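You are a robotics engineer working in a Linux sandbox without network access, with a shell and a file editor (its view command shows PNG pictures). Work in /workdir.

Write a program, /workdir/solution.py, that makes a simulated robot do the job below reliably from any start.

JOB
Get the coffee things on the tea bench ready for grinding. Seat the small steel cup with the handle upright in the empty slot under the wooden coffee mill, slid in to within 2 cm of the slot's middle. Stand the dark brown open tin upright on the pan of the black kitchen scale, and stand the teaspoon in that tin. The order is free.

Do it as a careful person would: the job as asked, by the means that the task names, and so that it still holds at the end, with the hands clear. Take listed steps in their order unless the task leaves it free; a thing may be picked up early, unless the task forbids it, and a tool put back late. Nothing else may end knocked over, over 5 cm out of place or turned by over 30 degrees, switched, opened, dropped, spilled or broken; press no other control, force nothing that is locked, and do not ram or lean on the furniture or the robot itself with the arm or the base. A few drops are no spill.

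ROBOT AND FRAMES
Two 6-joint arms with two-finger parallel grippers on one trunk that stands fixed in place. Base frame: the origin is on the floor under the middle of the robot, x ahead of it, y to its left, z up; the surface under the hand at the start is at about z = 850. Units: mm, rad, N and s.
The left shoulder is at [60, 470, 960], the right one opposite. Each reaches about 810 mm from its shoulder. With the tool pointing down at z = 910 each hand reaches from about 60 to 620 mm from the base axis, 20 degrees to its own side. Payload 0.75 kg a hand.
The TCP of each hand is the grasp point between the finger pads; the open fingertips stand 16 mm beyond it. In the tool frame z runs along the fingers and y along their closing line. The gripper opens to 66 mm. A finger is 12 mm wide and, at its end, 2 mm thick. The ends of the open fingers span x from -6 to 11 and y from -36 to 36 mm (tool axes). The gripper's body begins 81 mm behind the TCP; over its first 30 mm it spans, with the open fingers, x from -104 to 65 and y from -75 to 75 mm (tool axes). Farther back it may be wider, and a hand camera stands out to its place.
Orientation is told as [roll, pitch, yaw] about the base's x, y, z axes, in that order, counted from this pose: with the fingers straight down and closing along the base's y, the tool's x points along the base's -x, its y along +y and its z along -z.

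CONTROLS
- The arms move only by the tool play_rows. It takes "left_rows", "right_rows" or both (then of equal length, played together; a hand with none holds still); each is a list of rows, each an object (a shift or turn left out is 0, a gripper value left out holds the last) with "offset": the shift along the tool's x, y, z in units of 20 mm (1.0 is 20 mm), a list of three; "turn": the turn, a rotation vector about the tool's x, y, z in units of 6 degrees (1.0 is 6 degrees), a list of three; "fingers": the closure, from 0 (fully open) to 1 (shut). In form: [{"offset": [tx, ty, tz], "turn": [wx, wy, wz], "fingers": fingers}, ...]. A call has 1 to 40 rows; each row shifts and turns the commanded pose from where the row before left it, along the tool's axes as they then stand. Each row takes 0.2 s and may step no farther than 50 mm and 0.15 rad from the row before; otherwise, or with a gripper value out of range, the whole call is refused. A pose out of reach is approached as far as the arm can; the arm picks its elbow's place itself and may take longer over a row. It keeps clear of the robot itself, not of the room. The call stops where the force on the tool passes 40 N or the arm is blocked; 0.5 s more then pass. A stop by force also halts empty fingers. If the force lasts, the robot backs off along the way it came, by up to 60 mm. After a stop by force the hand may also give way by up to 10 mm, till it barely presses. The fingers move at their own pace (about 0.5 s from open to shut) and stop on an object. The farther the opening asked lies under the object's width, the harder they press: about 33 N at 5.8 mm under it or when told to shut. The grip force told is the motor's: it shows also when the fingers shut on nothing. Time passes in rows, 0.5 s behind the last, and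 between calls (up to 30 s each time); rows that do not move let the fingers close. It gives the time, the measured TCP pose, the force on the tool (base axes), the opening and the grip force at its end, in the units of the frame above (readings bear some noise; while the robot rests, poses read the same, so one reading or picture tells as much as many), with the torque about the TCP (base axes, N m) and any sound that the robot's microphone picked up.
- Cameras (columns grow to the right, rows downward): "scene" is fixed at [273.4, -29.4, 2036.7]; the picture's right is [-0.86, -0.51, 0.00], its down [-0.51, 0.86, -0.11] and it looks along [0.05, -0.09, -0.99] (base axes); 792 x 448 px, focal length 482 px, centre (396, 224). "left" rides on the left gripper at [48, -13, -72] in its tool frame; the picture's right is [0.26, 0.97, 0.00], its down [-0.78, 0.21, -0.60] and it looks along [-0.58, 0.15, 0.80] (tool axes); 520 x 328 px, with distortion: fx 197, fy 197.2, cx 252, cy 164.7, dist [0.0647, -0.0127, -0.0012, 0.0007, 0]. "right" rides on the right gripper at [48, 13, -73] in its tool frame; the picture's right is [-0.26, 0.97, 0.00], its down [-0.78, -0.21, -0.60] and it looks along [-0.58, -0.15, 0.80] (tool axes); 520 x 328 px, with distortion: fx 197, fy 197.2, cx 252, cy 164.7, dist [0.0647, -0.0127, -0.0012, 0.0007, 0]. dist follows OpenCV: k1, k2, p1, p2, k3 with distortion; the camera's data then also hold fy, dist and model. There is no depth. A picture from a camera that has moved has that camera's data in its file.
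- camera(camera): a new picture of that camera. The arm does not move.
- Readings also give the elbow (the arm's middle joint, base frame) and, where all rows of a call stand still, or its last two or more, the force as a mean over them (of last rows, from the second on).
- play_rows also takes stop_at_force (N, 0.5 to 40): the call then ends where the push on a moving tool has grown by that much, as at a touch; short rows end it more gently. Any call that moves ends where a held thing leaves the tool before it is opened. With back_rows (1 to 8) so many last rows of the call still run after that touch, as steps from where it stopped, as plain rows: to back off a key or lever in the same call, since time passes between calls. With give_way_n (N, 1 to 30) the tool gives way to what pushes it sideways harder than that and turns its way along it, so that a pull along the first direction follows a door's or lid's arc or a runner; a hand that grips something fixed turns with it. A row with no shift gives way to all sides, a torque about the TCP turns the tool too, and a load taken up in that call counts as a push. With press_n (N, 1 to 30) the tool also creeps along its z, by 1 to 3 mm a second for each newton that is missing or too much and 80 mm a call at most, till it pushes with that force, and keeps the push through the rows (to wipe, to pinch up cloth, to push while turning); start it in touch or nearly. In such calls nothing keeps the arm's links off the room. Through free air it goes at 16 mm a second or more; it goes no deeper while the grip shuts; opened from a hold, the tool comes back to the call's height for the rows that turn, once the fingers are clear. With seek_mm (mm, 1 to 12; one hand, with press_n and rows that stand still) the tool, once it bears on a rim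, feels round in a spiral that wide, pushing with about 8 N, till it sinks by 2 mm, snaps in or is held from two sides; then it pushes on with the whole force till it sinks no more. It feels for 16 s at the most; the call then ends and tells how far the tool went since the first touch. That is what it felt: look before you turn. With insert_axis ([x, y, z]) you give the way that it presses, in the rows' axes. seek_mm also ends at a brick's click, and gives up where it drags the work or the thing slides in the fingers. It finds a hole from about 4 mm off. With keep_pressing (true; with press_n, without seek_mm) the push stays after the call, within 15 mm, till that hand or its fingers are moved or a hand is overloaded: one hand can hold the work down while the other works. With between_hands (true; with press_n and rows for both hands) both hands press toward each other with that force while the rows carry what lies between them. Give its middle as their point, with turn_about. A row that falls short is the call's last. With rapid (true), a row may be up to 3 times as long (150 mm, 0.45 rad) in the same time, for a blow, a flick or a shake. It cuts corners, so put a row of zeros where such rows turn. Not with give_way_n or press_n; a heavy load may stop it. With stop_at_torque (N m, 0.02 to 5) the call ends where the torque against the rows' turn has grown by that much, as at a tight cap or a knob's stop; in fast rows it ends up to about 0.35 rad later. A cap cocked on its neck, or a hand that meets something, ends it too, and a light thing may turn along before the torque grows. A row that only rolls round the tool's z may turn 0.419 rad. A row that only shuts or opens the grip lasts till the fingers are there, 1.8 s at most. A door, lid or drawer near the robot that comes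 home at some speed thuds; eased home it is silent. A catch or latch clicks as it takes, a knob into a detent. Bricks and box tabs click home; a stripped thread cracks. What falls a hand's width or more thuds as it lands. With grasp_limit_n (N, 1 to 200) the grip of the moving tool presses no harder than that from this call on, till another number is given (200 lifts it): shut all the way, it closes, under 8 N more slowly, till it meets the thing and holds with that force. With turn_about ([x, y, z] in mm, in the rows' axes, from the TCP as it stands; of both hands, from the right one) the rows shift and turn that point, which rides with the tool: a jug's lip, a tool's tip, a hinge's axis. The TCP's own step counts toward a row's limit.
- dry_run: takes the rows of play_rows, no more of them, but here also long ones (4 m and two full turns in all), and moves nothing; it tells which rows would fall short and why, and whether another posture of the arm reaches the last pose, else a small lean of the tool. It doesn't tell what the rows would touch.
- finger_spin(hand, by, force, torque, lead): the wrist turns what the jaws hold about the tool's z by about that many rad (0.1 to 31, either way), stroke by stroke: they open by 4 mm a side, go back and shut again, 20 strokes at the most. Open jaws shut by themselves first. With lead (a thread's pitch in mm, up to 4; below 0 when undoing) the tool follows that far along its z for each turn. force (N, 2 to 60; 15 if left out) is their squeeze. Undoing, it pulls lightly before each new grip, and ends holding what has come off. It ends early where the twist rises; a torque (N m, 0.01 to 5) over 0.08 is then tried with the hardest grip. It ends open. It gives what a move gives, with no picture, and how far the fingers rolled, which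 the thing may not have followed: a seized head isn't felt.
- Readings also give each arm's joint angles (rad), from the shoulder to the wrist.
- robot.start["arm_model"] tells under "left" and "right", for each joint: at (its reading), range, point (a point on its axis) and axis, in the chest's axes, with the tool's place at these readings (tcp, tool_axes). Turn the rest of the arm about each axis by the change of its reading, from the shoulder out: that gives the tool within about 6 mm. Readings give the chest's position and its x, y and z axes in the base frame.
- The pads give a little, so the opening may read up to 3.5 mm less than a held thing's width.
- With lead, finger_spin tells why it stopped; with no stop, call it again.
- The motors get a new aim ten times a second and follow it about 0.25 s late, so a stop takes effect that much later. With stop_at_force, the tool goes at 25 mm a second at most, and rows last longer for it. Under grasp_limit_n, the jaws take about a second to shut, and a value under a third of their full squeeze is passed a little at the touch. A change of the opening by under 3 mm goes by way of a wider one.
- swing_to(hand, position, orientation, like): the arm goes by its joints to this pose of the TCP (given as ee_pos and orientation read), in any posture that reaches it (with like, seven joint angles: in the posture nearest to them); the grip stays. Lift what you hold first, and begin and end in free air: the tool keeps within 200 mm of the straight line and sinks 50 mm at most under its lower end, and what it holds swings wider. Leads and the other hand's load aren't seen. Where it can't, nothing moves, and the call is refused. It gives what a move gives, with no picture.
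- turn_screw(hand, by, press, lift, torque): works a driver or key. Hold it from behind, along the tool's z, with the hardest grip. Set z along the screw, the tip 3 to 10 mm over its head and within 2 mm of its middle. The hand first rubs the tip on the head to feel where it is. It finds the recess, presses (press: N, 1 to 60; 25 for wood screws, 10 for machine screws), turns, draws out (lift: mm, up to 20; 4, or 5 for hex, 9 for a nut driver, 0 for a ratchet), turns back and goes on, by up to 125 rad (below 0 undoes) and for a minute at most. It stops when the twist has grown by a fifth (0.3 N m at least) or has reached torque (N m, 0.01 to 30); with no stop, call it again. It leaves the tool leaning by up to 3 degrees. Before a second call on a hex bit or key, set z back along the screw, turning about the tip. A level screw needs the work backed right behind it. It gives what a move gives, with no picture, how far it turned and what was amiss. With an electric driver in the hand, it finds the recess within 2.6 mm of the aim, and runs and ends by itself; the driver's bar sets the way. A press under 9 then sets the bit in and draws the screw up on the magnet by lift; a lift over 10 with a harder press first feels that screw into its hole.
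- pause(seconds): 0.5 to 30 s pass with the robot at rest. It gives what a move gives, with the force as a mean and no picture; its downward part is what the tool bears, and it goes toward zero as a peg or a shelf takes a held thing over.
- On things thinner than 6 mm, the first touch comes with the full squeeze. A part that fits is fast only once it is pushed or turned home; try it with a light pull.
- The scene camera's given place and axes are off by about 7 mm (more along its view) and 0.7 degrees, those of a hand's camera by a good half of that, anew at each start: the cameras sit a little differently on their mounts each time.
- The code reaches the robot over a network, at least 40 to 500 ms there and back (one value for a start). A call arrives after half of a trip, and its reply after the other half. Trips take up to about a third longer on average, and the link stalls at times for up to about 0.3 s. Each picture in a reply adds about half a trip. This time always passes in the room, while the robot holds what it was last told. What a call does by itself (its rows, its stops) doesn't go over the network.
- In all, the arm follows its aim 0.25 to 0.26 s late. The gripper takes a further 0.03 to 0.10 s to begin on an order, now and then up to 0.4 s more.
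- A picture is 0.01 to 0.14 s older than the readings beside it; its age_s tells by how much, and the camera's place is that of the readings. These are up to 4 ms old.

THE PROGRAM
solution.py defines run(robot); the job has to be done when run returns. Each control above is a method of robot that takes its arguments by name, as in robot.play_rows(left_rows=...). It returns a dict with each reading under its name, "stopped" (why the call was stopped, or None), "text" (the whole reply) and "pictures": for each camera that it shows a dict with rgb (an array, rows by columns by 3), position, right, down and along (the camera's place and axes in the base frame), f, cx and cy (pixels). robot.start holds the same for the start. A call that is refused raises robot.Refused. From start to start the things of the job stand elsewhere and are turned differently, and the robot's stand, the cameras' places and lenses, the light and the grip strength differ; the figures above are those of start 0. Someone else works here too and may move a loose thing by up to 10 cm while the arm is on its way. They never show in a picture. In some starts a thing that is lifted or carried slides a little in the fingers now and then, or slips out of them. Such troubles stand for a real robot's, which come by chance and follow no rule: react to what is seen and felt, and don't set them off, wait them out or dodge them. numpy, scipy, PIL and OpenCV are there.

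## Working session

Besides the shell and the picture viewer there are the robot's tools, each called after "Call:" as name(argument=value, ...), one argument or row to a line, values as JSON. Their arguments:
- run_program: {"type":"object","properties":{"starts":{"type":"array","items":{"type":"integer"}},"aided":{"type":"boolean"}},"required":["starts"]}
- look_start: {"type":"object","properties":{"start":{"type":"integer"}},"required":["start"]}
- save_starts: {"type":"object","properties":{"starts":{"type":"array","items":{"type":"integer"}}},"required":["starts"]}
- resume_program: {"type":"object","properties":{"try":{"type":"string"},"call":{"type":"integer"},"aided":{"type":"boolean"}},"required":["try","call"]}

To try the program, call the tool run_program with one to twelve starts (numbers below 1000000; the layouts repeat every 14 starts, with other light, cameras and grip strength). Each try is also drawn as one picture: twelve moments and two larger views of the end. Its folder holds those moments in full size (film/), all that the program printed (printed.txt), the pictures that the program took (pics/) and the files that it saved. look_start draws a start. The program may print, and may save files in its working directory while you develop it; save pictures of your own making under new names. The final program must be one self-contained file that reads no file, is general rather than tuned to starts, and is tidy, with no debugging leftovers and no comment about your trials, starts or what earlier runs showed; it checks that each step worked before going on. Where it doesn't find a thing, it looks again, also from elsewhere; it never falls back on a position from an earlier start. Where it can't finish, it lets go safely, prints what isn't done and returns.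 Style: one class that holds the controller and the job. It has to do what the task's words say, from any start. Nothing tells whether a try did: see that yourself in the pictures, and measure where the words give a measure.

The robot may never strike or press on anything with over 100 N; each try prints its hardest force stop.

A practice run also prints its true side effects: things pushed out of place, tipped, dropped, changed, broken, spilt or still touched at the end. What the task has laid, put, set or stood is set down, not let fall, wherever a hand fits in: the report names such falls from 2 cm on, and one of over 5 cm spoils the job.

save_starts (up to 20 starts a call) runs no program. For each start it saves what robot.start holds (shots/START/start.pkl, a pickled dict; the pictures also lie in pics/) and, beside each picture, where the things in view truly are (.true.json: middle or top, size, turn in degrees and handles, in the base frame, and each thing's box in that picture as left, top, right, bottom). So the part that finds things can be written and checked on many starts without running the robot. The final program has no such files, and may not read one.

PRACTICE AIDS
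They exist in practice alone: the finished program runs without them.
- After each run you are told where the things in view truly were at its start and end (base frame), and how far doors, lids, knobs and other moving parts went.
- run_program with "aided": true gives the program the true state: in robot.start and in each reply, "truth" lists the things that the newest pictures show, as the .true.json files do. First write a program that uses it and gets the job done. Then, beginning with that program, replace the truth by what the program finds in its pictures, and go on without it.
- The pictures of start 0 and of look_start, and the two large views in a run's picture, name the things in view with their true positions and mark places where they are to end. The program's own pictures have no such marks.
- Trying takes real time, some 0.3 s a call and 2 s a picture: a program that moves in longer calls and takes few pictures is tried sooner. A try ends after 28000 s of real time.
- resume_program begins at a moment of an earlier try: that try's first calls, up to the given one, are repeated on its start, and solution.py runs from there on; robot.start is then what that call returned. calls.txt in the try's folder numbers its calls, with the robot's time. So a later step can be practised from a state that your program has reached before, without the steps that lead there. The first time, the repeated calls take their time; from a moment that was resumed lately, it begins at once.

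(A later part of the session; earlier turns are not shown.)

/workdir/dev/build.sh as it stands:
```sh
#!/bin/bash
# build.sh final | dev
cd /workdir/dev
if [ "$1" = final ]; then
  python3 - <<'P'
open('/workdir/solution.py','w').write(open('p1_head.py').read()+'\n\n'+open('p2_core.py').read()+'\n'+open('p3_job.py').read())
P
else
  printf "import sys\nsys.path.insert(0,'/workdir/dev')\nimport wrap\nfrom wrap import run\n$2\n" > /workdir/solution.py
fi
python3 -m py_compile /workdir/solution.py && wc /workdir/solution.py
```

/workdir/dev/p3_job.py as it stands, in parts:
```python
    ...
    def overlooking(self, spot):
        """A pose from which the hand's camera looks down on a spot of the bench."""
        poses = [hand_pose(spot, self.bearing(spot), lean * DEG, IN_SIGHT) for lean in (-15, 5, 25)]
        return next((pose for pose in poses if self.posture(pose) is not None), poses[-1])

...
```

Call:
run_program(
  starts=[400,401,402,403,404,405,406,407,408,409,410,411],
)

```text
start 400: the program ran to its end; ended at 325 s after 203 calls; force stops 0; side effects: none; picture: runs/042_start400/film.png
truly, at the start (base frame, mm): grounds cup middle [506.0, -81.0, 878.0], turned -90.0 degrees; ground coffee tin middle [450.0, -232.0, 892.0], turned 105.0 degrees; kitchen scale pan top [683.0, -320.0, 868.0], turned -90.0 degrees; teaspoon middle [417.0, -354.0, 852.0], turned 72.0 degrees; coffee mill crank middle [460.0, 8.0, 1036.0], turned to -0.0 degrees (shut 0.0, open 360.0); guest cup middle [625.0, 470.0, 882.0], turned -90.0 degrees; tea cup middle [610.0, 310.0, 889.0], turned -90.0 degrees; guest cup middle [625.0, 610.0, 882.0], turned -90.0 degrees; kitchen scale tare button middle [579.0, -375.0, 869.0], slid to -0.0 (shut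 0.0, open 2.0); serving tray middle [685.0, 540.0, 859.0], turned -90.0 degrees; tea cup middle [710.0, 310.0, 889.0], turned -90.0 degrees; wooden saucer middle [735.0, 470.0, 863.0], turned -90.0 degrees; coffee mill middle [460.0, 70.0, 927.0], turned -90.0 degrees; kitchen scale middle [665.0, -320.0, 859.0], turned -90.0 degrees; wooden saucer middle [735.0, 610.0, 863.0], turned -90.0 degrees; matcha bowl middle [630.0, 170.0, 885.0], turned -90.0 degrees
truly, at the end (base frame, mm): grounds cup middle [448.0, 74.0, 890.0], turned -92.0 degrees; coffee mill cup bay top [455.0, 70.0, 862.0], turned -90.0 degrees; ground coffee tin middle [678.0, -323.0, 910.0], turned 89.0 degrees; teaspoon middle [695.0, -318.0, 928.0], turned -161.0 degrees; coffee mill crank middle [460.0, 8.0, 1036.0], turned to 0.0 degrees (shut 0.0, open 360.0); guest cup middle [625.0, 470.0, 882.0], turned -90.0 degrees; coffee mill middle [460.0, 70.0, 927.0], turned -90.0 degrees; tea cup middle [610.0, 310.0, 889.0], turned -90.0 degrees; guest cup middle [625.0, 610.0, 882.0], turned -90.0 degrees; serving tray middle [685.0, 540.0, 859.0], turned -90.0 degrees; tea cup middle [710.0, 310.0, 889.0], turned -90.0 degrees; wooden saucer middle [735.0, 470.0, 863.0], turned -90.0 degrees; bamboo whisk middle [610.0, 55.0, 903.0], turned -90.0 degrees; wooden saucer middle [735.0, 610.0, 863.0], turned -90.0 degrees; matcha bowl middle [630.0, 170.0, 885.0], turned -90.0 degrees
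truly, parts that move: coffee mill crank turns from 0 (shut) to 360 (open) degrees: -0 at the start, -0 to -0 on the way, 0 at the end; kitchen scale tare button slides from 0 (shut) to 2 (open) mm: -0 at the start, -0 to -0 on the way, -0 at the end; kettle switch turns from 0 (shut) to 14 (open) degrees: 0 at the start, 0 to 0 on the way, 0 at the end; kettle lid turns from 0 (shut) to 82 (open) degrees: -0 at the start, -0 to -0 on the way, -0 at the end; tea chest top drawer slides from 0 (shut) to 416 (open) mm: 0 at the start, 0 to 0 on the way, 0 at the end
With the cup, the hand cannot get at the cup.
The coffee things are ready.

start 401: the program ran to its end; ended at 252 s after 190 calls; force stops 0; side effects: none; picture: runs/042_start401/film.png
truly, at the start (base frame, mm): grounds cup middle [321.0, -44.0, 878.0], turned -90.0 degrees; ground coffee tin middle [493.0, -300.0, 892.0], turned 75.0 degrees; kitchen scale pan top [683.0, -320.0, 868.0], turned -90.0 degrees; teaspoon middle [335.0, -369.0, 852.0], turned -9.0 degrees; kitchen scale tare button middle [579.0, -375.0, 869.0], slid to -0.0 (shut 0.0, open 2.0); guest cup middle [625.0, 470.0, 882.0], turned -90.0 degrees; kitchen scale middle [665.0, -320.0, 859.0], turned -90.0 degrees; tea cup middle [610.0, 310.0, 889.0], turned -90.0 degrees
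truly, at the end (base frame, mm): grounds cup middle [449.0, 71.0, 890.0], turned -90.0 degrees; coffee mill cup bay top [455.0, 70.0, 862.0], turned -90.0 degrees; ground coffee tin middle [669.0, -321.0, 910.0], turned 59.0 degrees; kitchen scale pan top [683.0, -320.0, 868.0], turned -90.0 degrees; teaspoon middle [678.0, -318.0, 923.0], turned -168.0 degrees; coffee mill crank middle [460.0, 8.0, 1036.0], turned to 0.0 degrees (shut 0.0, open 360.0); coffee mill middle [460.0, 70.0, 927.0], turned -90.0 degrees; guest cup middle [625.0, 470.0, 882.0], turned -90.0 degrees; tea cup middle [610.0, 310.0, 889.0], turned -90.0 degrees; bamboo whisk middle [610.0, 55.0, 903.0], turned -90.0 degrees
truly, parts that move: kitchen scale tare button slides from 0 (shut) to 2 (open) mm: -0 at the start, -0 to -0 on the way, -0 at the end; coffee mill crank turns from 0 (shut) to 360 (open) degrees: -0 at the start, -0 to -0 on the way, 0 at the end; kettle switch turns from 0 (shut) to 14 (open) degrees: 0 at the start, 0 to 0 on the way, 0 at the end; tea chest top drawer slides from 0 (shut) to 416 (open) mm: 0 at the start, 0 to 0 on the way, 0 at the end; kettle lid turns from 0 (shut) to 82 (open) degrees: -0 at the start, -0 to -0 on the way, -0 at the end; tea chest second drawer slides from 0 (shut) to 416 (open) mm: 0 at the start, 0 to 0 on the way, 0 at the end
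The coffee things are ready.

start 402: the program ran to its end; ended at 259 s after 185 calls; force stops 0; side effects: none; picture: runs/042_start402/film.png
truly, at the start (base frame, mm): grounds cup middle [319.0, -65.0, 878.0], turned -90.0 degrees; ground coffee tin middle [431.0, -283.0, 892.0], turned 75.0 degrees; kitchen scale pan top [633.0, -320.0, 868.0], turned -90.0 degrees; teaspoon middle [397.0, -197.0, 852.0], turned -172.0 degrees; coffee mill crank middle [410.0, 8.0, 1036.0], turned to -0.0 degrees (shut 0.0, open 360.0); guest cup middle [575.0, 470.0, 882.0], turned -90.0 degrees; tea cup middle [560.0, 310.0, 889.0], turned -90.0 degrees; guest cup middle [575.0, 610.0, 882.0], turned -90.0 degrees; kitchen scale tare button middle [529.0, -375.0, 869.0], slid to -0.0 (shut 0.0, open 2.0)
truly, at the end (base frame, mm): grounds cup middle [399.0, 73.0, 890.0], turned -90.0 degrees; coffee mill cup bay top [405.0, 70.0, 862.0], turned -90.0 degrees; ground coffee tin middle [627.0, -321.0, 910.0], turned 59.0 degrees; teaspoon middle [639.0, -317.0, 924.0], turned -165.0 degrees; coffee mill crank middle [410.0, 8.0, 1036.0], turned to -0.0 degrees (shut 0.0, open 360.0); coffee mill middle [410.0, 70.0, 927.0], turned -90.0 degrees; guest cup middle [575.0, 470.0, 882.0], turned -90.0 degrees; bamboo whisk middle [560.0, 55.0, 903.0], turned -90.0 degrees; tea cup middle [560.0, 310.0, 889.0], turned -90.0 degrees; guest cup middle [575.0, 610.0, 882.0], turned -90.0 degrees
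truly, parts that move: coffee mill crank turns from 0 (shut) to 360 (open) degrees: -0 at the start, -0 to -0 on the way, -0 at the end; kitchen scale tare button slides from 0 (shut) to 2 (open) mm: -0 at the start, -0 to -0 on the way, -0 at the end; green tea button slides from 0 (shut) to 3 (open) mm: -0 at the start, -0 to -0 on the way, -0 at the end; kettle switch turns from 0 (shut) to 14 (open) degrees: 0 at the start, 0 to 0 on the way, 0 at the end; kettle lid turns from 0 (shut) to 82 (open) degrees: -0 at the start, -0 to -0 on the way, -0 at the end; tea chest top drawer slides from 0 (shut) to 416 (open) mm: 0 at the start, 0 to 0 on the way, 0 at the end
The coffee things are ready.

start 403: the program ran to its end; ended at 271 s after 195 calls; force stops 0; side effects: none; picture: runs/042_start403/film.png
truly, at the start (base frame, mm): grounds cup middle [508.0, -86.0, 878.0], turned -90.0 degrees; ground coffee tin middle [520.0, -185.0, 892.0], turned 5.0 degrees; kitchen scale pan top [683.0, -320.0, 868.0], turned -90.0 degrees; teaspoon middle [330.0, -251.0, 852.0], turned -168.0 degrees; coffee mill crank middle [460.0, 8.0, 1036.0], turned to -0.0 degrees (shut 0.0, open 360.0); guest cup middle [625.0, 470.0, 882.0], turned -90.0 degrees; tea cup middle [610.0, 310.0, 889.0], turned -90.0 degrees; guest cup middle [625.0, 610.0, 882.0], turned -90.0 degrees; serving tray middle [685.0, 540.0, 859.0], turned -90.0 degrees; coffee mill middle [460.0, 70.0, 927.0], turned -90.0 degrees; kitchen scale tare button middle [579.0, -375.0, 869.0], slid to -0.0 (shut 0.0, open 2.0); tea cup middle [710.0, 310.0, 889.0], turned -90.0 degrees; wooden saucer middle [735.0, 470.0, 863.0], turned -90.0 degrees; wooden saucer middle [735.0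, 610.0, 863.0], turned -90.0 degrees; matcha bowl middle [630.0, 170.0, 885.0], turned -90.0 degrees
truly, at the end (base frame, mm): grounds cup middle [447.0, 73.0, 890.0], turned -91.0 degrees; coffee mill cup bay top [455.0, 70.0, 862.0], turned -90.0 degrees; ground coffee tin middle [686.0, -320.0, 910.0], turned -21.0 degrees; teaspoon middle [695.0, -318.0, 923.0], turned -167.0 degrees; coffee mill crank middle [460.0, 8.0, 1036.0], turned to 0.0 degrees (shut 0.0, open 360.0); guest cup middle [625.0, 470.0, 882.0], turned -90.0 degrees; coffee mill middle [460.0, 70.0, 927.0], turned -90.0 degrees; tea cup middle [610.0, 310.0, 889.0], turned -90.0 degrees; guest cup middle [625.0, 610.0, 882.0], turned -90.0 degrees; serving tray middle [685.0, 540.0, 859.0], turned -90.0 degrees; tea cup middle [710.0, 310.0, 889.0], turned -90.0 degrees; wooden saucer middle [735.0, 470.0, 863.0], turned -90.0 degrees; wooden saucer middle [735.0, 610.0, 863.0], turned -90.0 degrees; bamboo whisk middle [610.0, 55.0, 903.0], turned -90.0 degrees; matcha bowl middle [630.0, 170.0, 885.0], turned -90.0 degrees
truly, parts that move: coffee mill crank turns from 0 (shut) to 360 (open) degrees: -0 at the start, -0 to -0 on the way, 0 at the end; kitchen scale tare button slides from 0 (shut) to 2 (open) mm: -0 at the start, -0 to -0 on the way, -0 at the end; green tea button slides from 0 (shut) to 3 (open) mm: -0 at the start, -0 to -0 on the way, -0 at the end; kettle switch turns from 0 (shut) to 14 (open) degrees: 0 at the start, 0 to 0 on the way, 0 at the end; kettle lid turns from 0 (shut) to 82 (open) degrees: -0 at the start, -0 to -0 on the way, -0 at the end; tea chest top drawer slides from 0 (shut) to 416 (open) mm: 0 at the start, 0 to 0 on the way, 0 at the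 end
The coffee things are ready.

start 404: the program ran to its end; ended at 317 s after 215 calls; force stops 0; side effects: none; picture: runs/042_start404/film.png
truly, at the start (base frame, mm): grounds cup middle [448.0, -125.0, 878.0], turned -90.0 degrees; ground coffee tin middle [467.0, -269.0, 892.0], turned 177.0 degrees; kitchen scale pan top [683.0, -370.0, 868.0], turned -90.0 degrees; teaspoon middle [355.0, -284.0, 852.0], turned 130.0 degrees; kitchen scale tare button middle [579.0, -425.0, 869.0], slid to -0.0 (shut 0.0, open 2.0); coffee mill crank middle [460.0, -42.0, 1036.0], turned to -0.0 degrees (shut 0.0, open 360.0); kitchen scale middle [665.0, -370.0, 859.0], turned -90.0 degrees; guest cup middle [625.0, 420.0, 882.0], turned -90.0 degrees; guest cup middle [625.0, 560.0, 882.0], turned -90.0 degrees
truly, at the end (base frame, mm): grounds cup middle [449.0, 22.0, 890.0], turned -89.0 degrees; ground coffee tin middle [680.0, -372.0, 910.0], turned 157.0 degrees; teaspoon middle [699.0, -368.0, 930.0], turned -166.0 degrees; coffee mill crank middle [460.0, -42.0, 1036.0], turned to -0.0 degrees (shut 0.0, open 360.0); coffee mill middle [460.0, 20.0, 927.0], turned -90.0 degrees; guest cup middle [625.0, 420.0, 882.0], turned -90.0 degrees; bamboo whisk middle [610.0, 5.0, 903.0], turned -90.0 degrees; guest cup middle [625.0, 560.0, 882.0], turned -90.0 degrees
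truly, parts that move: kitchen scale tare button slides from 0 (shut) to 2 (open) mm: -0 at the start, -0 to -0 on the way, -0 at the end; coffee mill crank turns from 0 (shut) to 360 (open) degrees: -0 at the start, -0 to -0 on the way, -0 at the end; tea chest top drawer slides from 0 (shut) to 416 (open) mm: 0 at the start, 0 to 0 on the way, 0 at the end; kettle switch turns from 0 (shut) to 14 (open) degrees: 0 at the start, 0 to 0 on the way, 0 at the end; kettle lid turns from 0 (shut) to 82 (open) degrees: -0 at the start, -0 to -0 on the way, -0 at the end; tea chest second drawer slides from 0 (shut) to 416 (open) mm: 0 at the start, 0 to 0 on the way, 0 at the end
With the spoon, it slipped out of the fingers.
The coffee things are ready.

start 405: the program ran to its end; ended at 501 s after 284 calls; force stops 0; side effects: none; picture: runs/042_start405/film.png
truly, at the start (base frame, mm): grounds cup middle [378.0, -89.0, 878.0], turned -90.0 degrees; ground coffee tin middle [491.0, -242.0, 892.0], turned -160.0 degrees; kitchen scale pan top [683.0, -320.0, 868.0], turned -90.0 degrees; teaspoon middle [475.0, -414.0, 852.0], turned -17.0 degrees; guest cup middle [625.0, 470.0, 882.0], turned -90.0 degrees; kitchen scale tare button middle [579.0, -375.0, 869.0], slid to -0.0 (shut 0.0, open 2.0); tea cup middle [610.0, 310.0, 889.0], turned -90.0 degrees; guest cup middle [625.0, 610.0, 882.0], turned -90.0 degrees; serving tray middle [685.0, 540.0, 859.0], turned -90.0 degrees; kitchen scale middle [665.0, -320.0, 859.0], turned -90.0 degrees; tea cup middle [710.0, 310.0, 889.0], turned -90.0 degrees; wooden saucer middle [735.0, 470.0, 863.0], turned -90.0 degrees; wooden saucer middle [735.0, 610.0, 863.0], turned -90.0 degrees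; matcha bowl middle [630.0, 170.0, 885.0], turned -90.0 degrees
truly, at the end (base frame, mm): grounds cup middle [446.0, 74.0, 890.0], turned -90.0 degrees; coffee mill cup bay top [455.0, 70.0, 862.0], turned -90.0 degrees; ground coffee tin middle [694.0, -319.0, 910.0], turned -175.0 degrees; kitchen scale pan top [683.0, -320.0, 868.0], turned -90.0 degrees; teaspoon middle [704.0, -317.0, 923.0], turned -167.0 degrees; coffee mill crank middle [460.0, 8.0, 1036.0], turned to -0.0 degrees (shut 0.0, open 360.0); guest cup middle [625.0, 470.0, 882.0], turned -90.0 degrees; coffee mill middle [460.0, 70.0, 927.0], turned -90.0 degrees; tea cup middle [610.0, 310.0, 889.0], turned -90.0 degrees; guest cup middle [625.0, 610.0, 882.0], turned -90.0 degrees; serving tray middle [685.0, 540.0, 859.0], turned -90.0 degrees; tea cup middle [710.0, 310.0, 889.0], turned -90.0 degrees; wooden saucer middle [735.0, 470.0, 863.0], turned -90.0 degrees; bamboo whisk middle [610.0, 55.0, 903.0], turned -90.0 degrees; wooden saucer middle [735.0, 610.0, 863.0], turned -90.0 degrees; matcha bowl middle [630.0, 170.0, 885.0], turned -90.0 degrees
truly, parts that move: kitchen scale tare button slides from 0 (shut) to 2 (open) mm: -0 at the start, -0 to -0 on the way, -0 at the end; coffee mill crank turns from 0 (shut) to 360 (open) degrees: -0 at the start, -0 to -0 on the way, -0 at the end; kettle switch turns from 0 (shut) to 14 (open) degrees: 0 at the start, 0 to 0 on the way, 0 at the end; tea chest top drawer slides from 0 (shut) to 416 (open) mm: 0 at the start, 0 to 0 on the way, 0 at the end; kettle lid turns from 0 (shut) to 82 (open) degrees: -0 at the start, -0 to -0 on the way, -0 at the end
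With the cup, the cup is not where it was.
With the spoon, a pose is out of reach.
The coffee things are ready.

start 406: the program ran to its end; ended at 350 s after 214 calls; force stops 0; side effects: none; picture: runs/042_start406/film.png
truly, at the start (base frame, mm): grounds cup middle [406.0, -58.0, 878.0], turned -90.0 degrees; ground coffee tin middle [369.0, -245.0, 892.0], turned 55.0 degrees; kitchen scale pan top [633.0, -320.0, 868.0], turned -90.0 degrees; teaspoon middle [388.0, -334.0, 852.0], turned -16.0 degrees; guest cup middle [575.0, 470.0, 882.0], turned -90.0 degrees; tea cup middle [560.0, 310.0, 889.0], turned -90.0 degrees; guest cup middle [575.0, 610.0, 882.0], turned -90.0 degrees; kitchen scale tare button middle [529.0, -375.0, 869.0], slid to -0.0 (shut 0.0, open 2.0); serving tray middle [635.0, 540.0, 859.0], turned -90.0 degrees; wooden saucer middle [685.0, 470.0, 863.0], turned -90.0 degrees; coffee mill crank middle [410.0, 8.0, 1036.0], turned to -0.0 degrees (shut 0.0, open 360.0); tea cup middle [660.0, 310.0, 889.0], turned -90.0 degrees; kitchen scale middle [615.0, -320.0, 859.0], turned -90.0 degrees; wooden saucer middle [685.0, 610.0, 863.0], turned -90.0 degrees; matcha bowl middle [580.0, 170.0, 885.0], turned -90.0 degrees
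truly, at the end (base frame, mm): grounds cup middle [399.0, 72.0, 890.0], turned -90.0 degrees; coffee mill cup bay top [405.0, 70.0, 862.0], turned -90.0 degrees; ground coffee tin middle [636.0, -322.0, 910.0], turned 27.0 degrees; teaspoon middle [649.0, -317.0, 926.0], turned -164.0 degrees; coffee mill crank middle [410.0, 8.0, 1036.0], turned to -0.0 degrees (shut 0.0, open 360.0); guest cup middle [575.0, 470.0, 882.0], turned -90.0 degrees; coffee mill middle [410.0, 70.0, 927.0], turned -90.0 degrees; tea cup middle [560.0, 310.0, 889.0], turned -90.0 degrees; guest cup middle [575.0, 610.0, 882.0], turned -90.0 degrees; serving tray middle [635.0, 540.0, 859.0], turned -90.0 degrees; wooden saucer middle [685.0, 470.0, 863.0], turned -90.0 degrees; tea cup middle [660.0, 310.0, 889.0], turned -90.0 degrees; bamboo whisk middle [560.0, 55.0, 903.0], turned -90.0 degrees; wooden saucer middle [685.0, 610.0, 863.0], turned -90.0 degrees; matcha bowl middle [580.0, 170.0, 885.0], turned -90.0 degrees
truly, parts that move: kitchen scale tare button slides from 0 (shut) to 2 (open) mm: -0 at the start, -0 to -0 on the way, -0 at the end; coffee mill crank turns from 0 (shut) to 360 (open) degrees: -0 at the start, -0 to -0 on the way, -0 at the end; tea chest top drawer slides from 0 (shut) to 416 (open) mm: 0 at the start, 0 to 0 on the way, 0 at the end; kettle switch turns from 0 (shut) to 14 (open) degrees: 0 at the start, 0 to 0 on the way, 0 at the end; kettle lid turns from 0 (shut) to 82 (open) degrees: -0 at the start, -0 to -0 on the way, -0 at the end
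With the cup, the cup is not where it was.
The coffee things are ready.

start 407: the program ran to its end; ended at 419 s after 268 calls; force stops 0; side effects: none; picture: runs/042_start407/film.png
truly, at the start (base frame, mm): grounds cup middle [419.0, -81.0, 878.0], turned -90.0 degrees; ground coffee tin middle [376.0, -248.0, 892.0], turned 108.0 degrees; kitchen scale pan top [683.0, -320.0, 868.0], turned -90.0 degrees; teaspoon middle [352.0, -389.0, 852.0], turned -18.0 degrees; coffee mill crank middle [460.0, 8.0, 1036.0], turned to -0.0 degrees (shut 0.0, open 360.0); kitchen scale tare button middle [579.0, -375.0, 869.0], slid to -0.0 (shut 0.0, open 2.0); guest cup middle [625.0, 470.0, 882.0], turned -90.0 degrees; tea cup middle [610.0, 310.0, 889.0], turned -90.0 degrees
truly, at the end (base frame, mm): grounds cup middle [448.0, 71.0, 890.0], turned -91.0 degrees; coffee mill cup bay top [456.0, 70.0, 862.0], turned -90.0 degrees; ground coffee tin middle [679.0, -322.0, 910.0], turned 86.0 degrees; teaspoon middle [695.0, -318.0, 927.0], turned -164.0 degrees; coffee mill crank middle [462.0, 7.0, 1036.0], turned to -0.0 degrees (shut 0.0, open 360.0); coffee mill middle [461.0, 70.0, 927.0], turned -90.0 degrees; guest cup middle [625.0, 470.0, 882.0], turned -90.0 degrees; tea cup middle [610.0, 310.0, 889.0], turned -90.0 degrees
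truly, parts that move: coffee mill crank turns from 0 (shut) to 360 (open) degrees: -0 at the start, -0.1 to -0 on the way, -0 at the end; kitchen scale tare button slides from 0 (shut) to 2 (open) mm: -0 at the start, -0 to -0 on the way, -0 at the end; kettle switch turns from 0 (shut) to 14 (open) degrees: 0 at the start, 0 to 0 on the way, 0 at the end; kettle lid turns from 0 (shut) to 82 (open) degrees: -0 at the start, -0 to -0 on the way, -0 at the end; tea chest top drawer slides from 0 (shut) to 416 (open) mm: 0 at the start, 0 to 0 on the way, 0 at the end
With the cup, the cup is not where it was.
With the cup, it slipped out of the fingers.
The coffee things are ready.

start 408: the program ran to its end; ended at 274 s after 194 calls; force stops 0; side effects: none; picture: runs/042_start408/film.png
truly, at the start (base frame, mm): grounds cup middle [440.0, -207.0, 878.0], turned -90.0 degrees; ground coffee tin middle [435.0, -358.0, 892.0], turned 15.0 degrees; kitchen scale pan top [633.0, -320.0, 868.0], turned -90.0 degrees; teaspoon middle [336.0, -384.0, 852.0], turned 81.0 degrees; guest cup middle [575.0, 470.0, 882.0], turned -90.0 degrees; tea cup middle [560.0, 310.0, 889.0], turned -90.0 degrees; guest cup middle [575.0, 610.0, 882.0], turned -90.0 degrees; kitchen scale tare button middle [529.0, -375.0, 869.0], slid to -0.0 (shut 0.0, open 2.0); serving tray middle [635.0, 540.0, 859.0], turned -90.0 degrees; wooden saucer middle [685.0, 470.0, 863.0], turned -90.0 degrees; tea cup middle [660.0, 310.0, 889.0], turned -90.0 degrees; wooden saucer middle [685.0, 610.0, 863.0], turned -90.0 degrees; matcha bowl middle [580.0, 170.0, 885.0], turned -90.0 degrees; kitchen scale middle [615.0, -320.0, 859.0], turned -90.0 degrees
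truly, at the end (base frame, mm): grounds cup middle [399.0, 71.0, 890.0], turned -90.0 degrees; coffee mill cup bay top [405.0, 70.0, 862.0], turned -90.0 degrees; ground coffee tin middle [638.0, -323.0, 910.0], turned 11.0 degrees; teaspoon middle [654.0, -319.0, 927.0], turned -166.0 degrees; coffee mill crank middle [410.0, 8.0, 1036.0], turned to -0.0 degrees (shut 0.0, open 360.0); guest cup middle [575.0, 470.0, 882.0], turned -90.0 degrees; coffee mill middle [410.0, 70.0, 927.0], turned -90.0 degrees; tea cup middle [560.0, 310.0, 889.0], turned -90.0 degrees; guest cup middle [575.0, 610.0, 882.0], turned -90.0 degrees; serving tray middle [635.0, 540.0, 859.0], turned -90.0 degrees; wooden saucer middle [685.0, 470.0, 863.0], turned -90.0 degrees; tea cup middle [660.0, 310.0, 889.0], turned -90.0 degrees; wooden saucer middle [685.0, 610.0, 863.0], turned -90.0 degrees; bamboo whisk middle [560.0, 55.0, 903.0], turned -90.0 degrees; matcha bowl middle [580.0, 170.0, 885.0], turned -90.0 degrees
truly, parts that move: kitchen scale tare button slides from 0 (shut) to 2 (open) mm: -0 at the start, -0 to -0 on the way, -0 at the end; coffee mill crank turns from 0 (shut) to 360 (open) degrees: -0 at the start, -0 to -0 on the way, -0 at the end; kettle switch turns from 0 (shut) to 14 (open) degrees: 0 at the start, 0 to 0 on the way, 0 at the end; kettle lid turns from 0 (shut) to 82 (open) degrees: -0 at the start, -0 to -0 on the way, -0 at the end; tea chest top drawer slides from 0 (shut) to 416 (open) mm: 0 at the start, 0 to 0 on the way, 0 at the end
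The coffee things are ready.

start 409: the program ran to its end; ended at 261 s after 179 calls; force stops 0; side effects: none; picture: runs/042_start409/film.png
truly, at the start (base frame, mm): grounds cup middle [342.0, -59.0, 878.0], turned -90.0 degrees; ground coffee tin middle [374.0, -281.0, 892.0], turned -177.0 degrees; kitchen scale pan top [633.0, -320.0, 868.0], turned -90.0 degrees; teaspoon middle [368.0, -399.0, 852.0], turned -15.0 degrees; coffee mill crank middle [410.0, 8.0, 1036.0], turned to -0.0 degrees (shut 0.0, open 360.0); guest cup middle [575.0, 470.0, 882.0], turned -90.0 degrees; tea cup middle [560.0, 310.0, 889.0], turned -90.0 degrees; kitchen scale tare button middle [529.0, -375.0, 869.0], slid to -0.0 (shut 0.0, open 2.0); guest cup middle [575.0, 610.0, 882.0], turned -90.0 degrees
truly, at the end (base frame, mm): grounds cup middle [397.0, 73.0, 890.0], turned -90.0 degrees; coffee mill cup bay top [405.0, 70.0, 862.0], turned -90.0 degrees; ground coffee tin middle [640.0, -322.0, 910.0], turned 158.0 degrees; teaspoon middle [655.0, -320.0, 926.0], turned -158.0 degrees; coffee mill crank middle [410.0, 8.0, 1036.0], turned to -0.0 degrees (shut 0.0, open 360.0); coffee mill middle [410.0, 70.0, 927.0], turned -90.0 degrees; guest cup middle [575.0, 470.0, 882.0], turned -90.0 degrees; bamboo whisk middle [560.0, 55.0, 903.0], turned -90.0 degrees; tea cup middle [560.0, 310.0, 889.0], turned -90.0 degrees; guest cup middle [575.0, 610.0, 882.0], turned -90.0 degrees
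truly, parts that move: coffee mill crank turns from 0 (shut) to 360 (open) degrees: -0 at the start, -0 to -0 on the way, -0 at the end; kitchen scale tare button slides from 0 (shut) to 2 (open) mm: -0 at the start, -0 to -0 on the way, -0 at the end; green tea button slides from 0 (shut) to 3 (open) mm: -0 at the start, -0 to -0 on the way, -0 at the end; kettle switch turns from 0 (shut) to 14 (open) degrees: 0 at the start, 0 to 0 on the way, 0 at the end; kettle lid turns from 0 (shut) to 82 (open) degrees: -0 at the start, -0 to -0 on the way, -0 at the end
The coffee things are ready.

start 410: the program ran to its end; ended at 251 s after 179 calls; force stops 0; side effects: none; picture: runs/042_start410/film.png
truly, at the start (base frame, mm): grounds cup middle [312.0, -192.0, 878.0], turned -90.0 degrees; ground coffee tin middle [436.0, -221.0, 892.0], turned 63.0 degrees; kitchen scale pan top [633.0, -320.0, 868.0], turned -90.0 degrees; teaspoon middle [384.0, -366.0, 852.0], turned -93.0 degrees; guest cup middle [575.0, 470.0, 882.0], turned -90.0 degrees; kitchen scale tare button middle [529.0, -375.0, 869.0], slid to -0.0 (shut 0.0, open 2.0); tea cup middle [560.0, 310.0, 889.0], turned -90.0 degrees; guest cup middle [575.0, 610.0, 882.0], turned -90.0 degrees; serving tray middle [635.0, 540.0, 859.0], turned -90.0 degrees; kitchen scale middle [615.0, -320.0, 859.0], turned -90.0 degrees; wooden saucer middle [685.0, 470.0, 863.0], turned -90.0 degrees; tea cup middle [660.0, 310.0, 889.0], turned -90.0 degrees; wooden saucer middle [685.0, 610.0, 863.0], turned -90.0 degrees; matcha bowl middle [580.0, 170.0, 885.0], turned -90.0 degrees; coffee mill crank middle [410.0, 8.0, 1036.0], turned to -0.0 degrees (shut 0.0, open 360.0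)
truly, at the end (base frame, mm): grounds cup middle [398.0, 74.0, 890.0], turned -90.0 degrees; coffee mill cup bay top [405.0, 70.0, 862.0], turned -90.0 degrees; ground coffee tin middle [650.0, -316.0, 910.0], turned 26.0 degrees; kitchen scale pan top [633.0, -320.0, 868.0], turned -90.0 degrees; teaspoon middle [667.0, -316.0, 927.0], turned -180.0 degrees; coffee mill crank middle [410.0, 8.0, 1036.0], turned to 0.0 degrees (shut 0.0, open 360.0); guest cup middle [575.0, 470.0, 882.0], turned -90.0 degrees; coffee mill middle [410.0, 70.0, 927.0], turned -90.0 degrees; tea cup middle [560.0, 310.0, 889.0], turned -90.0 degrees; guest cup middle [575.0, 610.0, 882.0], turned -90.0 degrees; serving tray middle [635.0, 540.0, 859.0], turned -90.0 degrees; wooden saucer middle [685.0, 470.0, 863.0], turned -90.0 degrees; tea cup middle [660.0, 310.0, 889.0], turned -90.0 degrees; bamboo whisk middle [560.0, 55.0, 903.0], turned -90.0 degrees; wooden saucer middle [685.0, 610.0, 863.0], turned -90.0 degrees; matcha bowl middle [580.0, 170.0, 885.0], turned -90.0 degrees
truly, parts that move: kitchen scale tare button slides from 0 (shut) to 2 (open) mm: -0 at the start, -0 to -0 on the way, -0 at the end; coffee mill crank turns from 0 (shut) to 360 (open) degrees: -0 at the start, -0 to -0 on the way, 0 at the end; kettle switch turns from 0 (shut) to 14 (open) degrees: 0 at the start, 0 to 0 on the way, 0 at the end; tea chest top drawer slides from 0 (shut) to 416 (open) mm: 0 at the start, 0 to 0 on the way, 0 at the end; kettle lid turns from 0 (shut) to 82 (open) degrees: -0 at the start, -0 to -0 on the way, -0 at the end
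The coffee things are ready.

start 411: the program ran to its end; ended at 268 s after 188 calls; force stops 0; side effects: none; picture: runs/042_start411/film.png
truly, at the start (base frame, mm): grounds cup middle [357.0, -87.0, 878.0], turned -90.0 degrees; ground coffee tin middle [469.0, -382.0, 892.0], turned 85.0 degrees; kitchen scale pan top [683.0, -320.0, 868.0], turned -90.0 degrees; teaspoon middle [354.0, -211.0, 852.0], turned 5.0 degrees; coffee mill crank middle [460.0, 8.0, 1036.0], turned to -0.0 degrees (shut 0.0, open 360.0); guest cup middle [625.0, 470.0, 882.0], turned -90.0 degrees; tea cup middle [610.0, 310.0, 889.0], turned -90.0 degrees
truly, at the end (base frame, mm): grounds cup middle [446.0, 71.0, 890.0], turned -91.0 degrees; coffee mill cup bay top [455.0, 70.0, 862.0], turned -90.0 degrees; ground coffee tin middle [680.0, -326.0, 910.0], turned 84.0 degrees; teaspoon middle [704.0, -321.0, 933.0], turned -164.0 degrees; coffee mill crank middle [460.0, 8.0, 1036.0], turned to 0.0 degrees (shut 0.0, open 360.0); coffee mill middle [460.0, 70.0, 927.0], turned -90.0 degrees; guest cup middle [625.0, 470.0, 882.0], turned -90.0 degrees; bamboo whisk middle [610.0, 55.0, 903.0], turned -90.0 degrees; tea cup middle [610.0, 310.0, 889.0], turned -90.0 degrees
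truly, parts that move: coffee mill crank turns from 0 (shut) to 360 (open) degrees: -0 at the start, -0 to -0 on the way, 0 at the end; kitchen scale tare button slides from 0 (shut) to 2 (open) mm: -0 at the start, -0 to -0 on the way, -0 at the end; green tea button slides from 0 (shut) to 3 (open) mm: -0 at the start, -0 to -0 on the way, -0 at the end; kettle switch turns from 0 (shut) to 14 (open) degrees: 0 at the start, 0 to 0 on the way, 0 at the end; kettle lid turns from 0 (shut) to 82 (open) degrees: -0 at the start, -0 to -0 on the way, -0 at the end; tea chest top drawer slides from 0 (shut) to 416 (open) mm: 0 at the start, 0 to 0 on the way, 0 at the end
The coffee things are ready.
```

View /workdir/runs/042_start405/film.png

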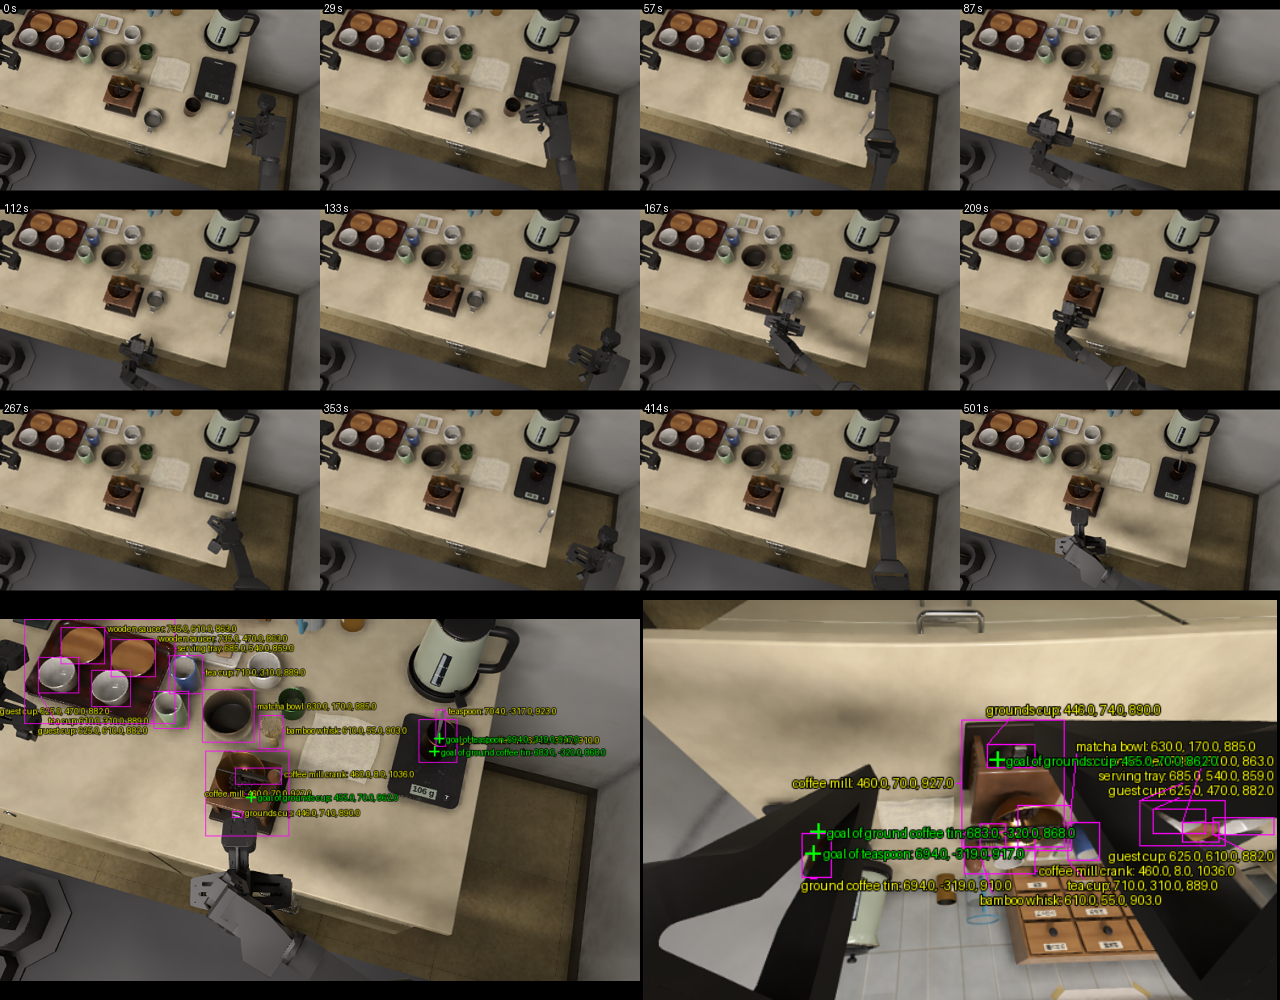

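```bash
cd /workdir/dev; ./build.sh dev; grep camera ../runs/042_start405/calls.txt | tr '\n' ';' | sed 's/ s camera//g'; echo; ls ../runs/042_start405/pics/*.png | xargs -n1 basename | tr '\n' ' '
```

```text
 5  9 79 /workdir/solution.py
2 2.2;7 24.0;13 32.7;16 36.8;18 39.5;23 46.6;28 52.9;30 57.4;43 76.2;49 90.8;51 93.1;58 106.6;61 110.7;67 126.0;71 140.8;77 152.5;79 154.9;86 168.4;89 172.3;92 175.7;94 177.6;99 183.7;103 192.8;106 195.9;108 198.3;110 201.0;112 203.7;114 206.3;130 226.1;137 245.3;141 250.5;144 254.2;148 258.6;160 273.0;164 285.4;197 346.3;201 353.7;205 372.7;208 376.9;210 379.5;215 384.9;226 398.0;231 410.0;264 457.0;266 459.1;273 475.1;280 491.3;
000_left.png 000_right.png 000_scene.png 002_scene.png 009_right.png 016_right.png 020_right.png 022_right.png 028_right.png 034_right.png 037_right.png 053_right.png 061_right.png 064_right.png 073_right.png 076_right.png 085_scene.png 091_right.png 098_right.png 100_right.png 109_right.png 112_right.png 115_right.png 118_right.png 123_right.png 128_right.png 131_right.png 134_right.png 136_right.png 138_right.png 140_right.png 158_right.png 166_right.png 170_right.png 174_right.png 178_right.png 191_right.png 196_right.png 232_right.png 237_scene.png 242_right.png 245_right.png 247_right.png 252_right.png 264_right.png 269_right.png 304_right.png 306_right.png 314_right.png 322_right.png 
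```

Call:
run_program(
  starts=[400,405],
  aided=true,
)

```text
start 400: the program ran to its end; ended at 364 s after 226 calls; force stops 0; side effects: none; picture: runs/043_start400/film.png
truly, at the start (base frame, mm): grounds cup middle [506.0, -81.0, 878.0], turned -90.0 degrees; ground coffee tin middle [450.0, -232.0, 892.0], turned 105.0 degrees; kitchen scale pan top [683.0, -320.0, 868.0], turned -90.0 degrees; teaspoon middle [417.0, -354.0, 852.0], turned 72.0 degrees; coffee mill crank middle [460.0, 8.0, 1036.0], turned to -0.0 degrees (shut 0.0, open 360.0); guest cup middle [625.0, 470.0, 882.0], turned -90.0 degrees; tea cup middle [610.0, 310.0, 889.0], turned -90.0 degrees; guest cup middle [625.0, 610.0, 882.0], turned -90.0 degrees; kitchen scale tare button middle [579.0, -375.0, 869.0], slid to -0.0 (shut 0.0, open 2.0); serving tray middle [685.0, 540.0, 859.0], turned -90.0 degrees; tea cup middle [710.0, 310.0, 889.0], turned -90.0 degrees; wooden saucer middle [735.0, 470.0, 863.0], turned -90.0 degrees; coffee mill middle [460.0, 70.0, 927.0], turned -90.0 degrees; kitchen scale middle [665.0, -320.0, 859.0], turned -90.0 degrees; wooden saucer middle [735.0, 610.0, 863.0], turned -90.0 degrees; matcha bowl middle [630.0, 170.0, 885.0], turned -90.0 degrees
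truly, at the end (base frame, mm): grounds cup middle [447.0, 73.0, 890.0], turned -90.0 degrees; coffee mill cup bay top [455.0, 70.0, 862.0], turned -90.0 degrees; ground coffee tin middle [679.0, -322.0, 910.0], turned 69.0 degrees; teaspoon middle [699.0, -320.0, 929.0], turned -166.0 degrees; coffee mill crank middle [460.0, 8.0, 1036.0], turned to 0.0 degrees (shut 0.0, open 360.0); guest cup middle [625.0, 470.0, 882.0], turned -90.0 degrees; coffee mill middle [460.0, 70.0, 927.0], turned -90.0 degrees; tea cup middle [610.0, 310.0, 889.0], turned -90.0 degrees; guest cup middle [625.0, 610.0, 882.0], turned -90.0 degrees; serving tray middle [685.0, 540.0, 859.0], turned -90.0 degrees; tea cup middle [710.0, 310.0, 889.0], turned -90.0 degrees; wooden saucer middle [735.0, 470.0, 863.0], turned -90.0 degrees; bamboo whisk middle [610.0, 55.0, 903.0], turned -90.0 degrees; wooden saucer middle [735.0, 610.0, 863.0], turned -90.0 degrees; matcha bowl middle [630.0, 170.0, 885.0], turned -90.0 degrees
truly, parts that move: coffee mill crank turns from 0 (shut) to 360 (open) degrees: -0 at the start, -0 to -0 on the way, 0 at the end; kitchen scale tare button slides from 0 (shut) to 2 (open) mm: -0 at the start, -0 to -0 on the way, -0 at the end; kettle switch turns from 0 (shut) to 14 (open) degrees: 0 at the start, 0 to 0 on the way, 0 at the end; kettle lid turns from 0 (shut) to 82 (open) degrees: -0 at the start, -0 to -0 on the way, -0 at the end
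With the tin, it slipped out of the fingers.
With the cup, the hand cannot get at the cup.
The coffee things are ready.

start 405: the program ran to its end; ended at 318 s after 190 calls; force stops 0; side effects: none; picture: runs/043_start405/film.png
truly, at the start (base frame, mm): grounds cup middle [378.0, -89.0, 878.0], turned -90.0 degrees; ground coffee tin middle [491.0, -242.0, 892.0], turned -160.0 degrees; kitchen scale pan top [683.0, -320.0, 868.0], turned -90.0 degrees; teaspoon middle [475.0, -414.0, 852.0], turned -17.0 degrees; guest cup middle [625.0, 470.0, 882.0], turned -90.0 degrees; kitchen scale tare button middle [579.0, -375.0, 869.0], slid to -0.0 (shut 0.0, open 2.0); tea cup middle [610.0, 310.0, 889.0], turned -90.0 degrees; guest cup middle [625.0, 610.0, 882.0], turned -90.0 degrees; serving tray middle [685.0, 540.0, 859.0], turned -90.0 degrees; kitchen scale middle [665.0, -320.0, 859.0], turned -90.0 degrees; tea cup middle [710.0, 310.0, 889.0], turned -90.0 degrees; wooden saucer middle [735.0, 470.0, 863.0], turned -90.0 degrees; wooden saucer middle [735.0, 610.0, 863.0], turned -90.0 degrees; matcha bowl middle [630.0, 170.0, 885.0], turned -90.0 degrees
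truly, at the end (base frame, mm): grounds cup middle [449.0, 74.0, 890.0], turned -90.0 degrees; coffee mill cup bay top [455.0, 70.0, 862.0], turned -90.0 degrees; ground coffee tin middle [690.0, -321.0, 910.0], turned 178.0 degrees; teaspoon middle [705.0, -319.0, 926.0], turned -168.0 degrees; coffee mill crank middle [460.0, 8.0, 1036.0], turned to 0.0 degrees (shut 0.0, open 360.0); guest cup middle [625.0, 470.0, 882.0], turned -90.0 degrees; coffee mill middle [460.0, 70.0, 927.0], turned -90.0 degrees; tea cup middle [610.0, 310.0, 889.0], turned -90.0 degrees; guest cup middle [625.0, 610.0, 882.0], turned -90.0 degrees; serving tray middle [685.0, 540.0, 859.0], turned -90.0 degrees; tea cup middle [710.0, 310.0, 889.0], turned -90.0 degrees; wooden saucer middle [735.0, 470.0, 863.0], turned -90.0 degrees; bamboo whisk middle [610.0, 55.0, 903.0], turned -90.0 degrees; wooden saucer middle [735.0, 610.0, 863.0], turned -90.0 degrees; matcha bowl middle [630.0, 170.0, 885.0], turned -90.0 degrees
truly, parts that move: kitchen scale tare button slides from 0 (shut) to 2 (open) mm: -0 at the start, -0 to -0 on the way, -0 at the end; coffee mill crank turns from 0 (shut) to 360 (open) degrees: -0 at the start, -0 to -0 on the way, 0 at the end; kettle switch turns from 0 (shut) to 14 (open) degrees: 0 at the start, 0 to 0 on the way, 0 at the end; tea chest top drawer slides from 0 (shut) to 416 (open) mm: 0 at the start, 0 to 0 on the way, 0 at the end; kettle lid turns from 0 (shut) to 82 (open) degrees: -0 at the start, -0 to -0 on the way, -0 at the end
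The coffee things are ready.
```

```bash
cd /workdir/runs; python3 - <<'P'
import cv2,numpy as np
ims=[cv2.imread('042_start405/pics/%s_right.png'%n) for n in('191','196','264','269')]
ims=[cv2.resize(np.uint8(255*(i/255)**0.7),None,fx=1.1,fy=1.1) for i in ims]
cv2.imwrite('/tmp/a.png',np.vstack([np.hstack(ims[:2]),np.hstack(ims[2:])]))
P
sed -n '160,175p' 042_start405/calls.txt | tr '\n' ';'; echo; grep -n "find\|== .*cup\|see cup\|see mill" 043_start400/dev.txt | head -24 | cut -c1-200; sed -n '/== deliver_spoon/,/== let_go/p' 043_start405/dev.txt | cut -c1-170
```

```text
160 273.0 s camera;161 277.0 s play_rows;162 283.1 s play_rows;163 285.1 s play_rows;164 285.4 s camera;165 288.2 s play_rows;166 289.2 s play_rows;167 290.5 s play_rows;168 293.4 s play_rows;169 294.6 s play_rows;170 296.8 s play_rows;171 297.9 s play_rows;172 298.9 s play_rows;173 299.9 s play_rows;174 308.7 s play_rows;175 309.8 s play_rows;
4:2   find scale True [649 -355 850] hd 2 like [0.83 0.50 0.32 0.26 0.22 0.22] q [0.78 0.76 0.69 0.18 0.54 0.36]
5:2   find mill True [434 49 850] hd 2 like [0.93 0.47 0.39 0.34 0.27 0.25] q [0.61 0.40 0.43 0.36 0.23 0.39]
6:2   find tin True [438 -250 850] hd 0 like [0.79 0.34 0.30 0.27 0.25 0.25] q [0.81 0.31 0.48 0.34 0.32 0.22]
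7:2   find cup True [501 -97 850] hd -34 like [0.39 0.39 0.25 0.25 0.24 0.22] q [0.44 0.36 0.71 0.71 0.65 0.75 0.36 0.38 0.39 0.39 0.33 0.44 0.69 0.36 0.42 0.40 0.40 0.34]
8:2   find spoon True [404 -377 850] hd 73 like [0.31 0.03 0.01 0.01 0.01 0.00] q [0.69 0.62]
45:29   find tin True [483 -259 850] hd 0 like [0.70 0.27 0.22 0.21 0.19 0.19] q [0.81 0.33 0.26 0.23 0.28 0.23]
92:74 == see_to cup
93:74 == fetch_cup
98:80   see mill  q 0.90 OK slack 2.5 moved 10.4 at [462 70 850] hd 0 tilt 0.1 dq [1.6 -0.4 0.5 -4.3 -0.7 3.6] [0.90]
101:83   see mill  q 0.89 OK slack 2.5 moved 0.4 at [462 70 850] hd 0 tilt 0.1 dq [1.7 -0.2 0.5 -4.6 -0.6 3.7] [0.89]
103:84 == recover cup
107:87 == fetch_cup
111:91   find cup True [522 -80 850] hd 1 like [0.39 0.38 0.26 0.25 0.25 0.24] q [0.70 0.70 0.64 0.72 0.46 0.37 0.14 0.31 0.36 0.33 0.41 0.42 0.37 0.36 0.32 0.33]
115:95   find cup True [521 -85 850] hd 0 like [1.00] q [0.81 0.80 0.68 0.76]
119:99   see mill  q 0.89 OK slack 2.5 moved 3.5 at [462 72 850] hd 1 tilt 0.1 dq [1.6 -0.5 0.7 -4.4 -0.9 3.3] [0.89]
122:101   see mill  q 0.88 OK slack 2.5 moved 0.5 at [462 71 850] hd 1 tilt 0.1 dq [1.6 -0.2 0.6 -4.7 -0.8 3.5] [0.88]
127:108   see cup  q 0.75 OK slack 2.5 moved 6.0 at [517 -84 850] hd -1 tilt 0.0 dq [1.4 -0.1 0.6 -4.7 -0.9 3.6] [0.75]
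130:110   see cup  q 0.78 OK slack 2.5 moved 2.7 at [517 -83 850] hd 0 tilt 0.1 dq [1.4 0.0 0.2 -4.9 -0.5 4.1] [0.78]
133:113   see cup  q 0.71 OK slack 2.5 moved 0.7 at [518 -83 850] hd 0 tilt 0.1 dq [1.4 0.1 0.1 -5.0 -0.3 4.0] [0.71]
136:115   see cup  q 0.90 OK slack 2.5 moved 0.3 at [518 -83 850] hd 0 tilt 0.1 dq [1.4 0.2 0.0 -5.0 -0.2 4.1] [0.90]
138:117 == deliver_cup
141:120   see cup held q 0.87 OK slack 2.5 moved 0.6 at [519 -81 870] hd 0 tilt 0.4 dq [1.4 0.2 0.0 -5.0 -0.2 4.1] [0.87]
146:124   see cup held q 0.86 OK slack 2.5 moved 0.7 at [334 62 881] hd 0 tilt 0.5 dq [1.4 0.2 0.0 -5.0 -0.2 4.1] [0.86]
147:124   see mill  q 0.77 OK slack 2 moved 4.0 at [463 70 850] hd 0 tilt 0.1 dq [1.6 0.3 -0.1 -4.7 -0.2 3.7] [0.77]
131 == deliver_spoon
133 go [441 -402 902] calls 2 err [-1.0 -0.0 0.5] [-0.2 -0.0 0.0] F [1 0 -8] w 8.0 t 216 q45 [-0.17 0.80]
134 PIC v29 right
134   see spoon held q 0.70 OK slack 2.5 moved 2.4 at [475 -410 883] hd -17 tilt 1.5 dq [-0.5 -0.5 -0.0 0.8 0.3 1.8] [0.70]
136 go [497 -365 903] calls 1 err [1.8 0.2 3.5] [0.1 -0.5 -0.6] F [2 -1 5] w 8.0 t 224 q45 [-0.01 1.57]
138 go [553 -352 1047] calls 2 err [-0.1 0.5 -0.4] [0.0 -0.3 0.1] F [16 4 2] w 8.0 t 229 q45 [-0.01 0.56]
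139 PIC v30 right
139   see tin  q 0.78 OK slack 2.5 moved 8.0 at [692 -320 868] hd -16 tilt 0.2 dq [-0.3 -0.4 0.7 1.1 -0.1 2.1] [0.78]
139   see scale  q 0.88 OK slack 2 moved 1.7 at [668 -318 850] hd -0 tilt 0.0 dq [-0.3 -0.2 0.4 1.1 0.1 2.0] [0.88]
139   see spoon held q 0.77 OK slack 2 moved 1.6 at [551 -350 999] hd -167 tilt 59.2 dq [-0.3 -0.2 0.4 1.1 0.1 2.0] [0.77]
141 go [643 -331 1092] calls 2 err [0.6 1.4 1.2] [-0.2 -0.0 0.4] F [-19 -3 -8] w 8.0 t 233 q45 [-0.02 0.60]
142 go [719 -313 1087] calls 1 err [1.3 -1.0 -1.4] [-0.2 0.1 0.2] F [-28 -5 -9] w 8.0 t 236 q45 [-0.02 0.78]
146 go [716 -314 1032] calls 4 err [-0.5 0.2 -1.3] [-0.4 0.0 0.1] F [10 3 -2] w 8.0 t 241 q45 [-0.03 0.58]
148 go [704 -317 990] calls 2 err [1.0 -0.5 2.4] [-0.1 -0.2 -0.0] F [21 6 1] w 8.0 t 244 q45 [-0.02 0.42]
160 touch_down 14.0/0 13.2/3 12.6/3 10.6/3 7.6/4 6.8/4 6.7/5 4.1/4 4.1/2 4.6/3 5.2/4 4.2/-2
160 == let_go
```

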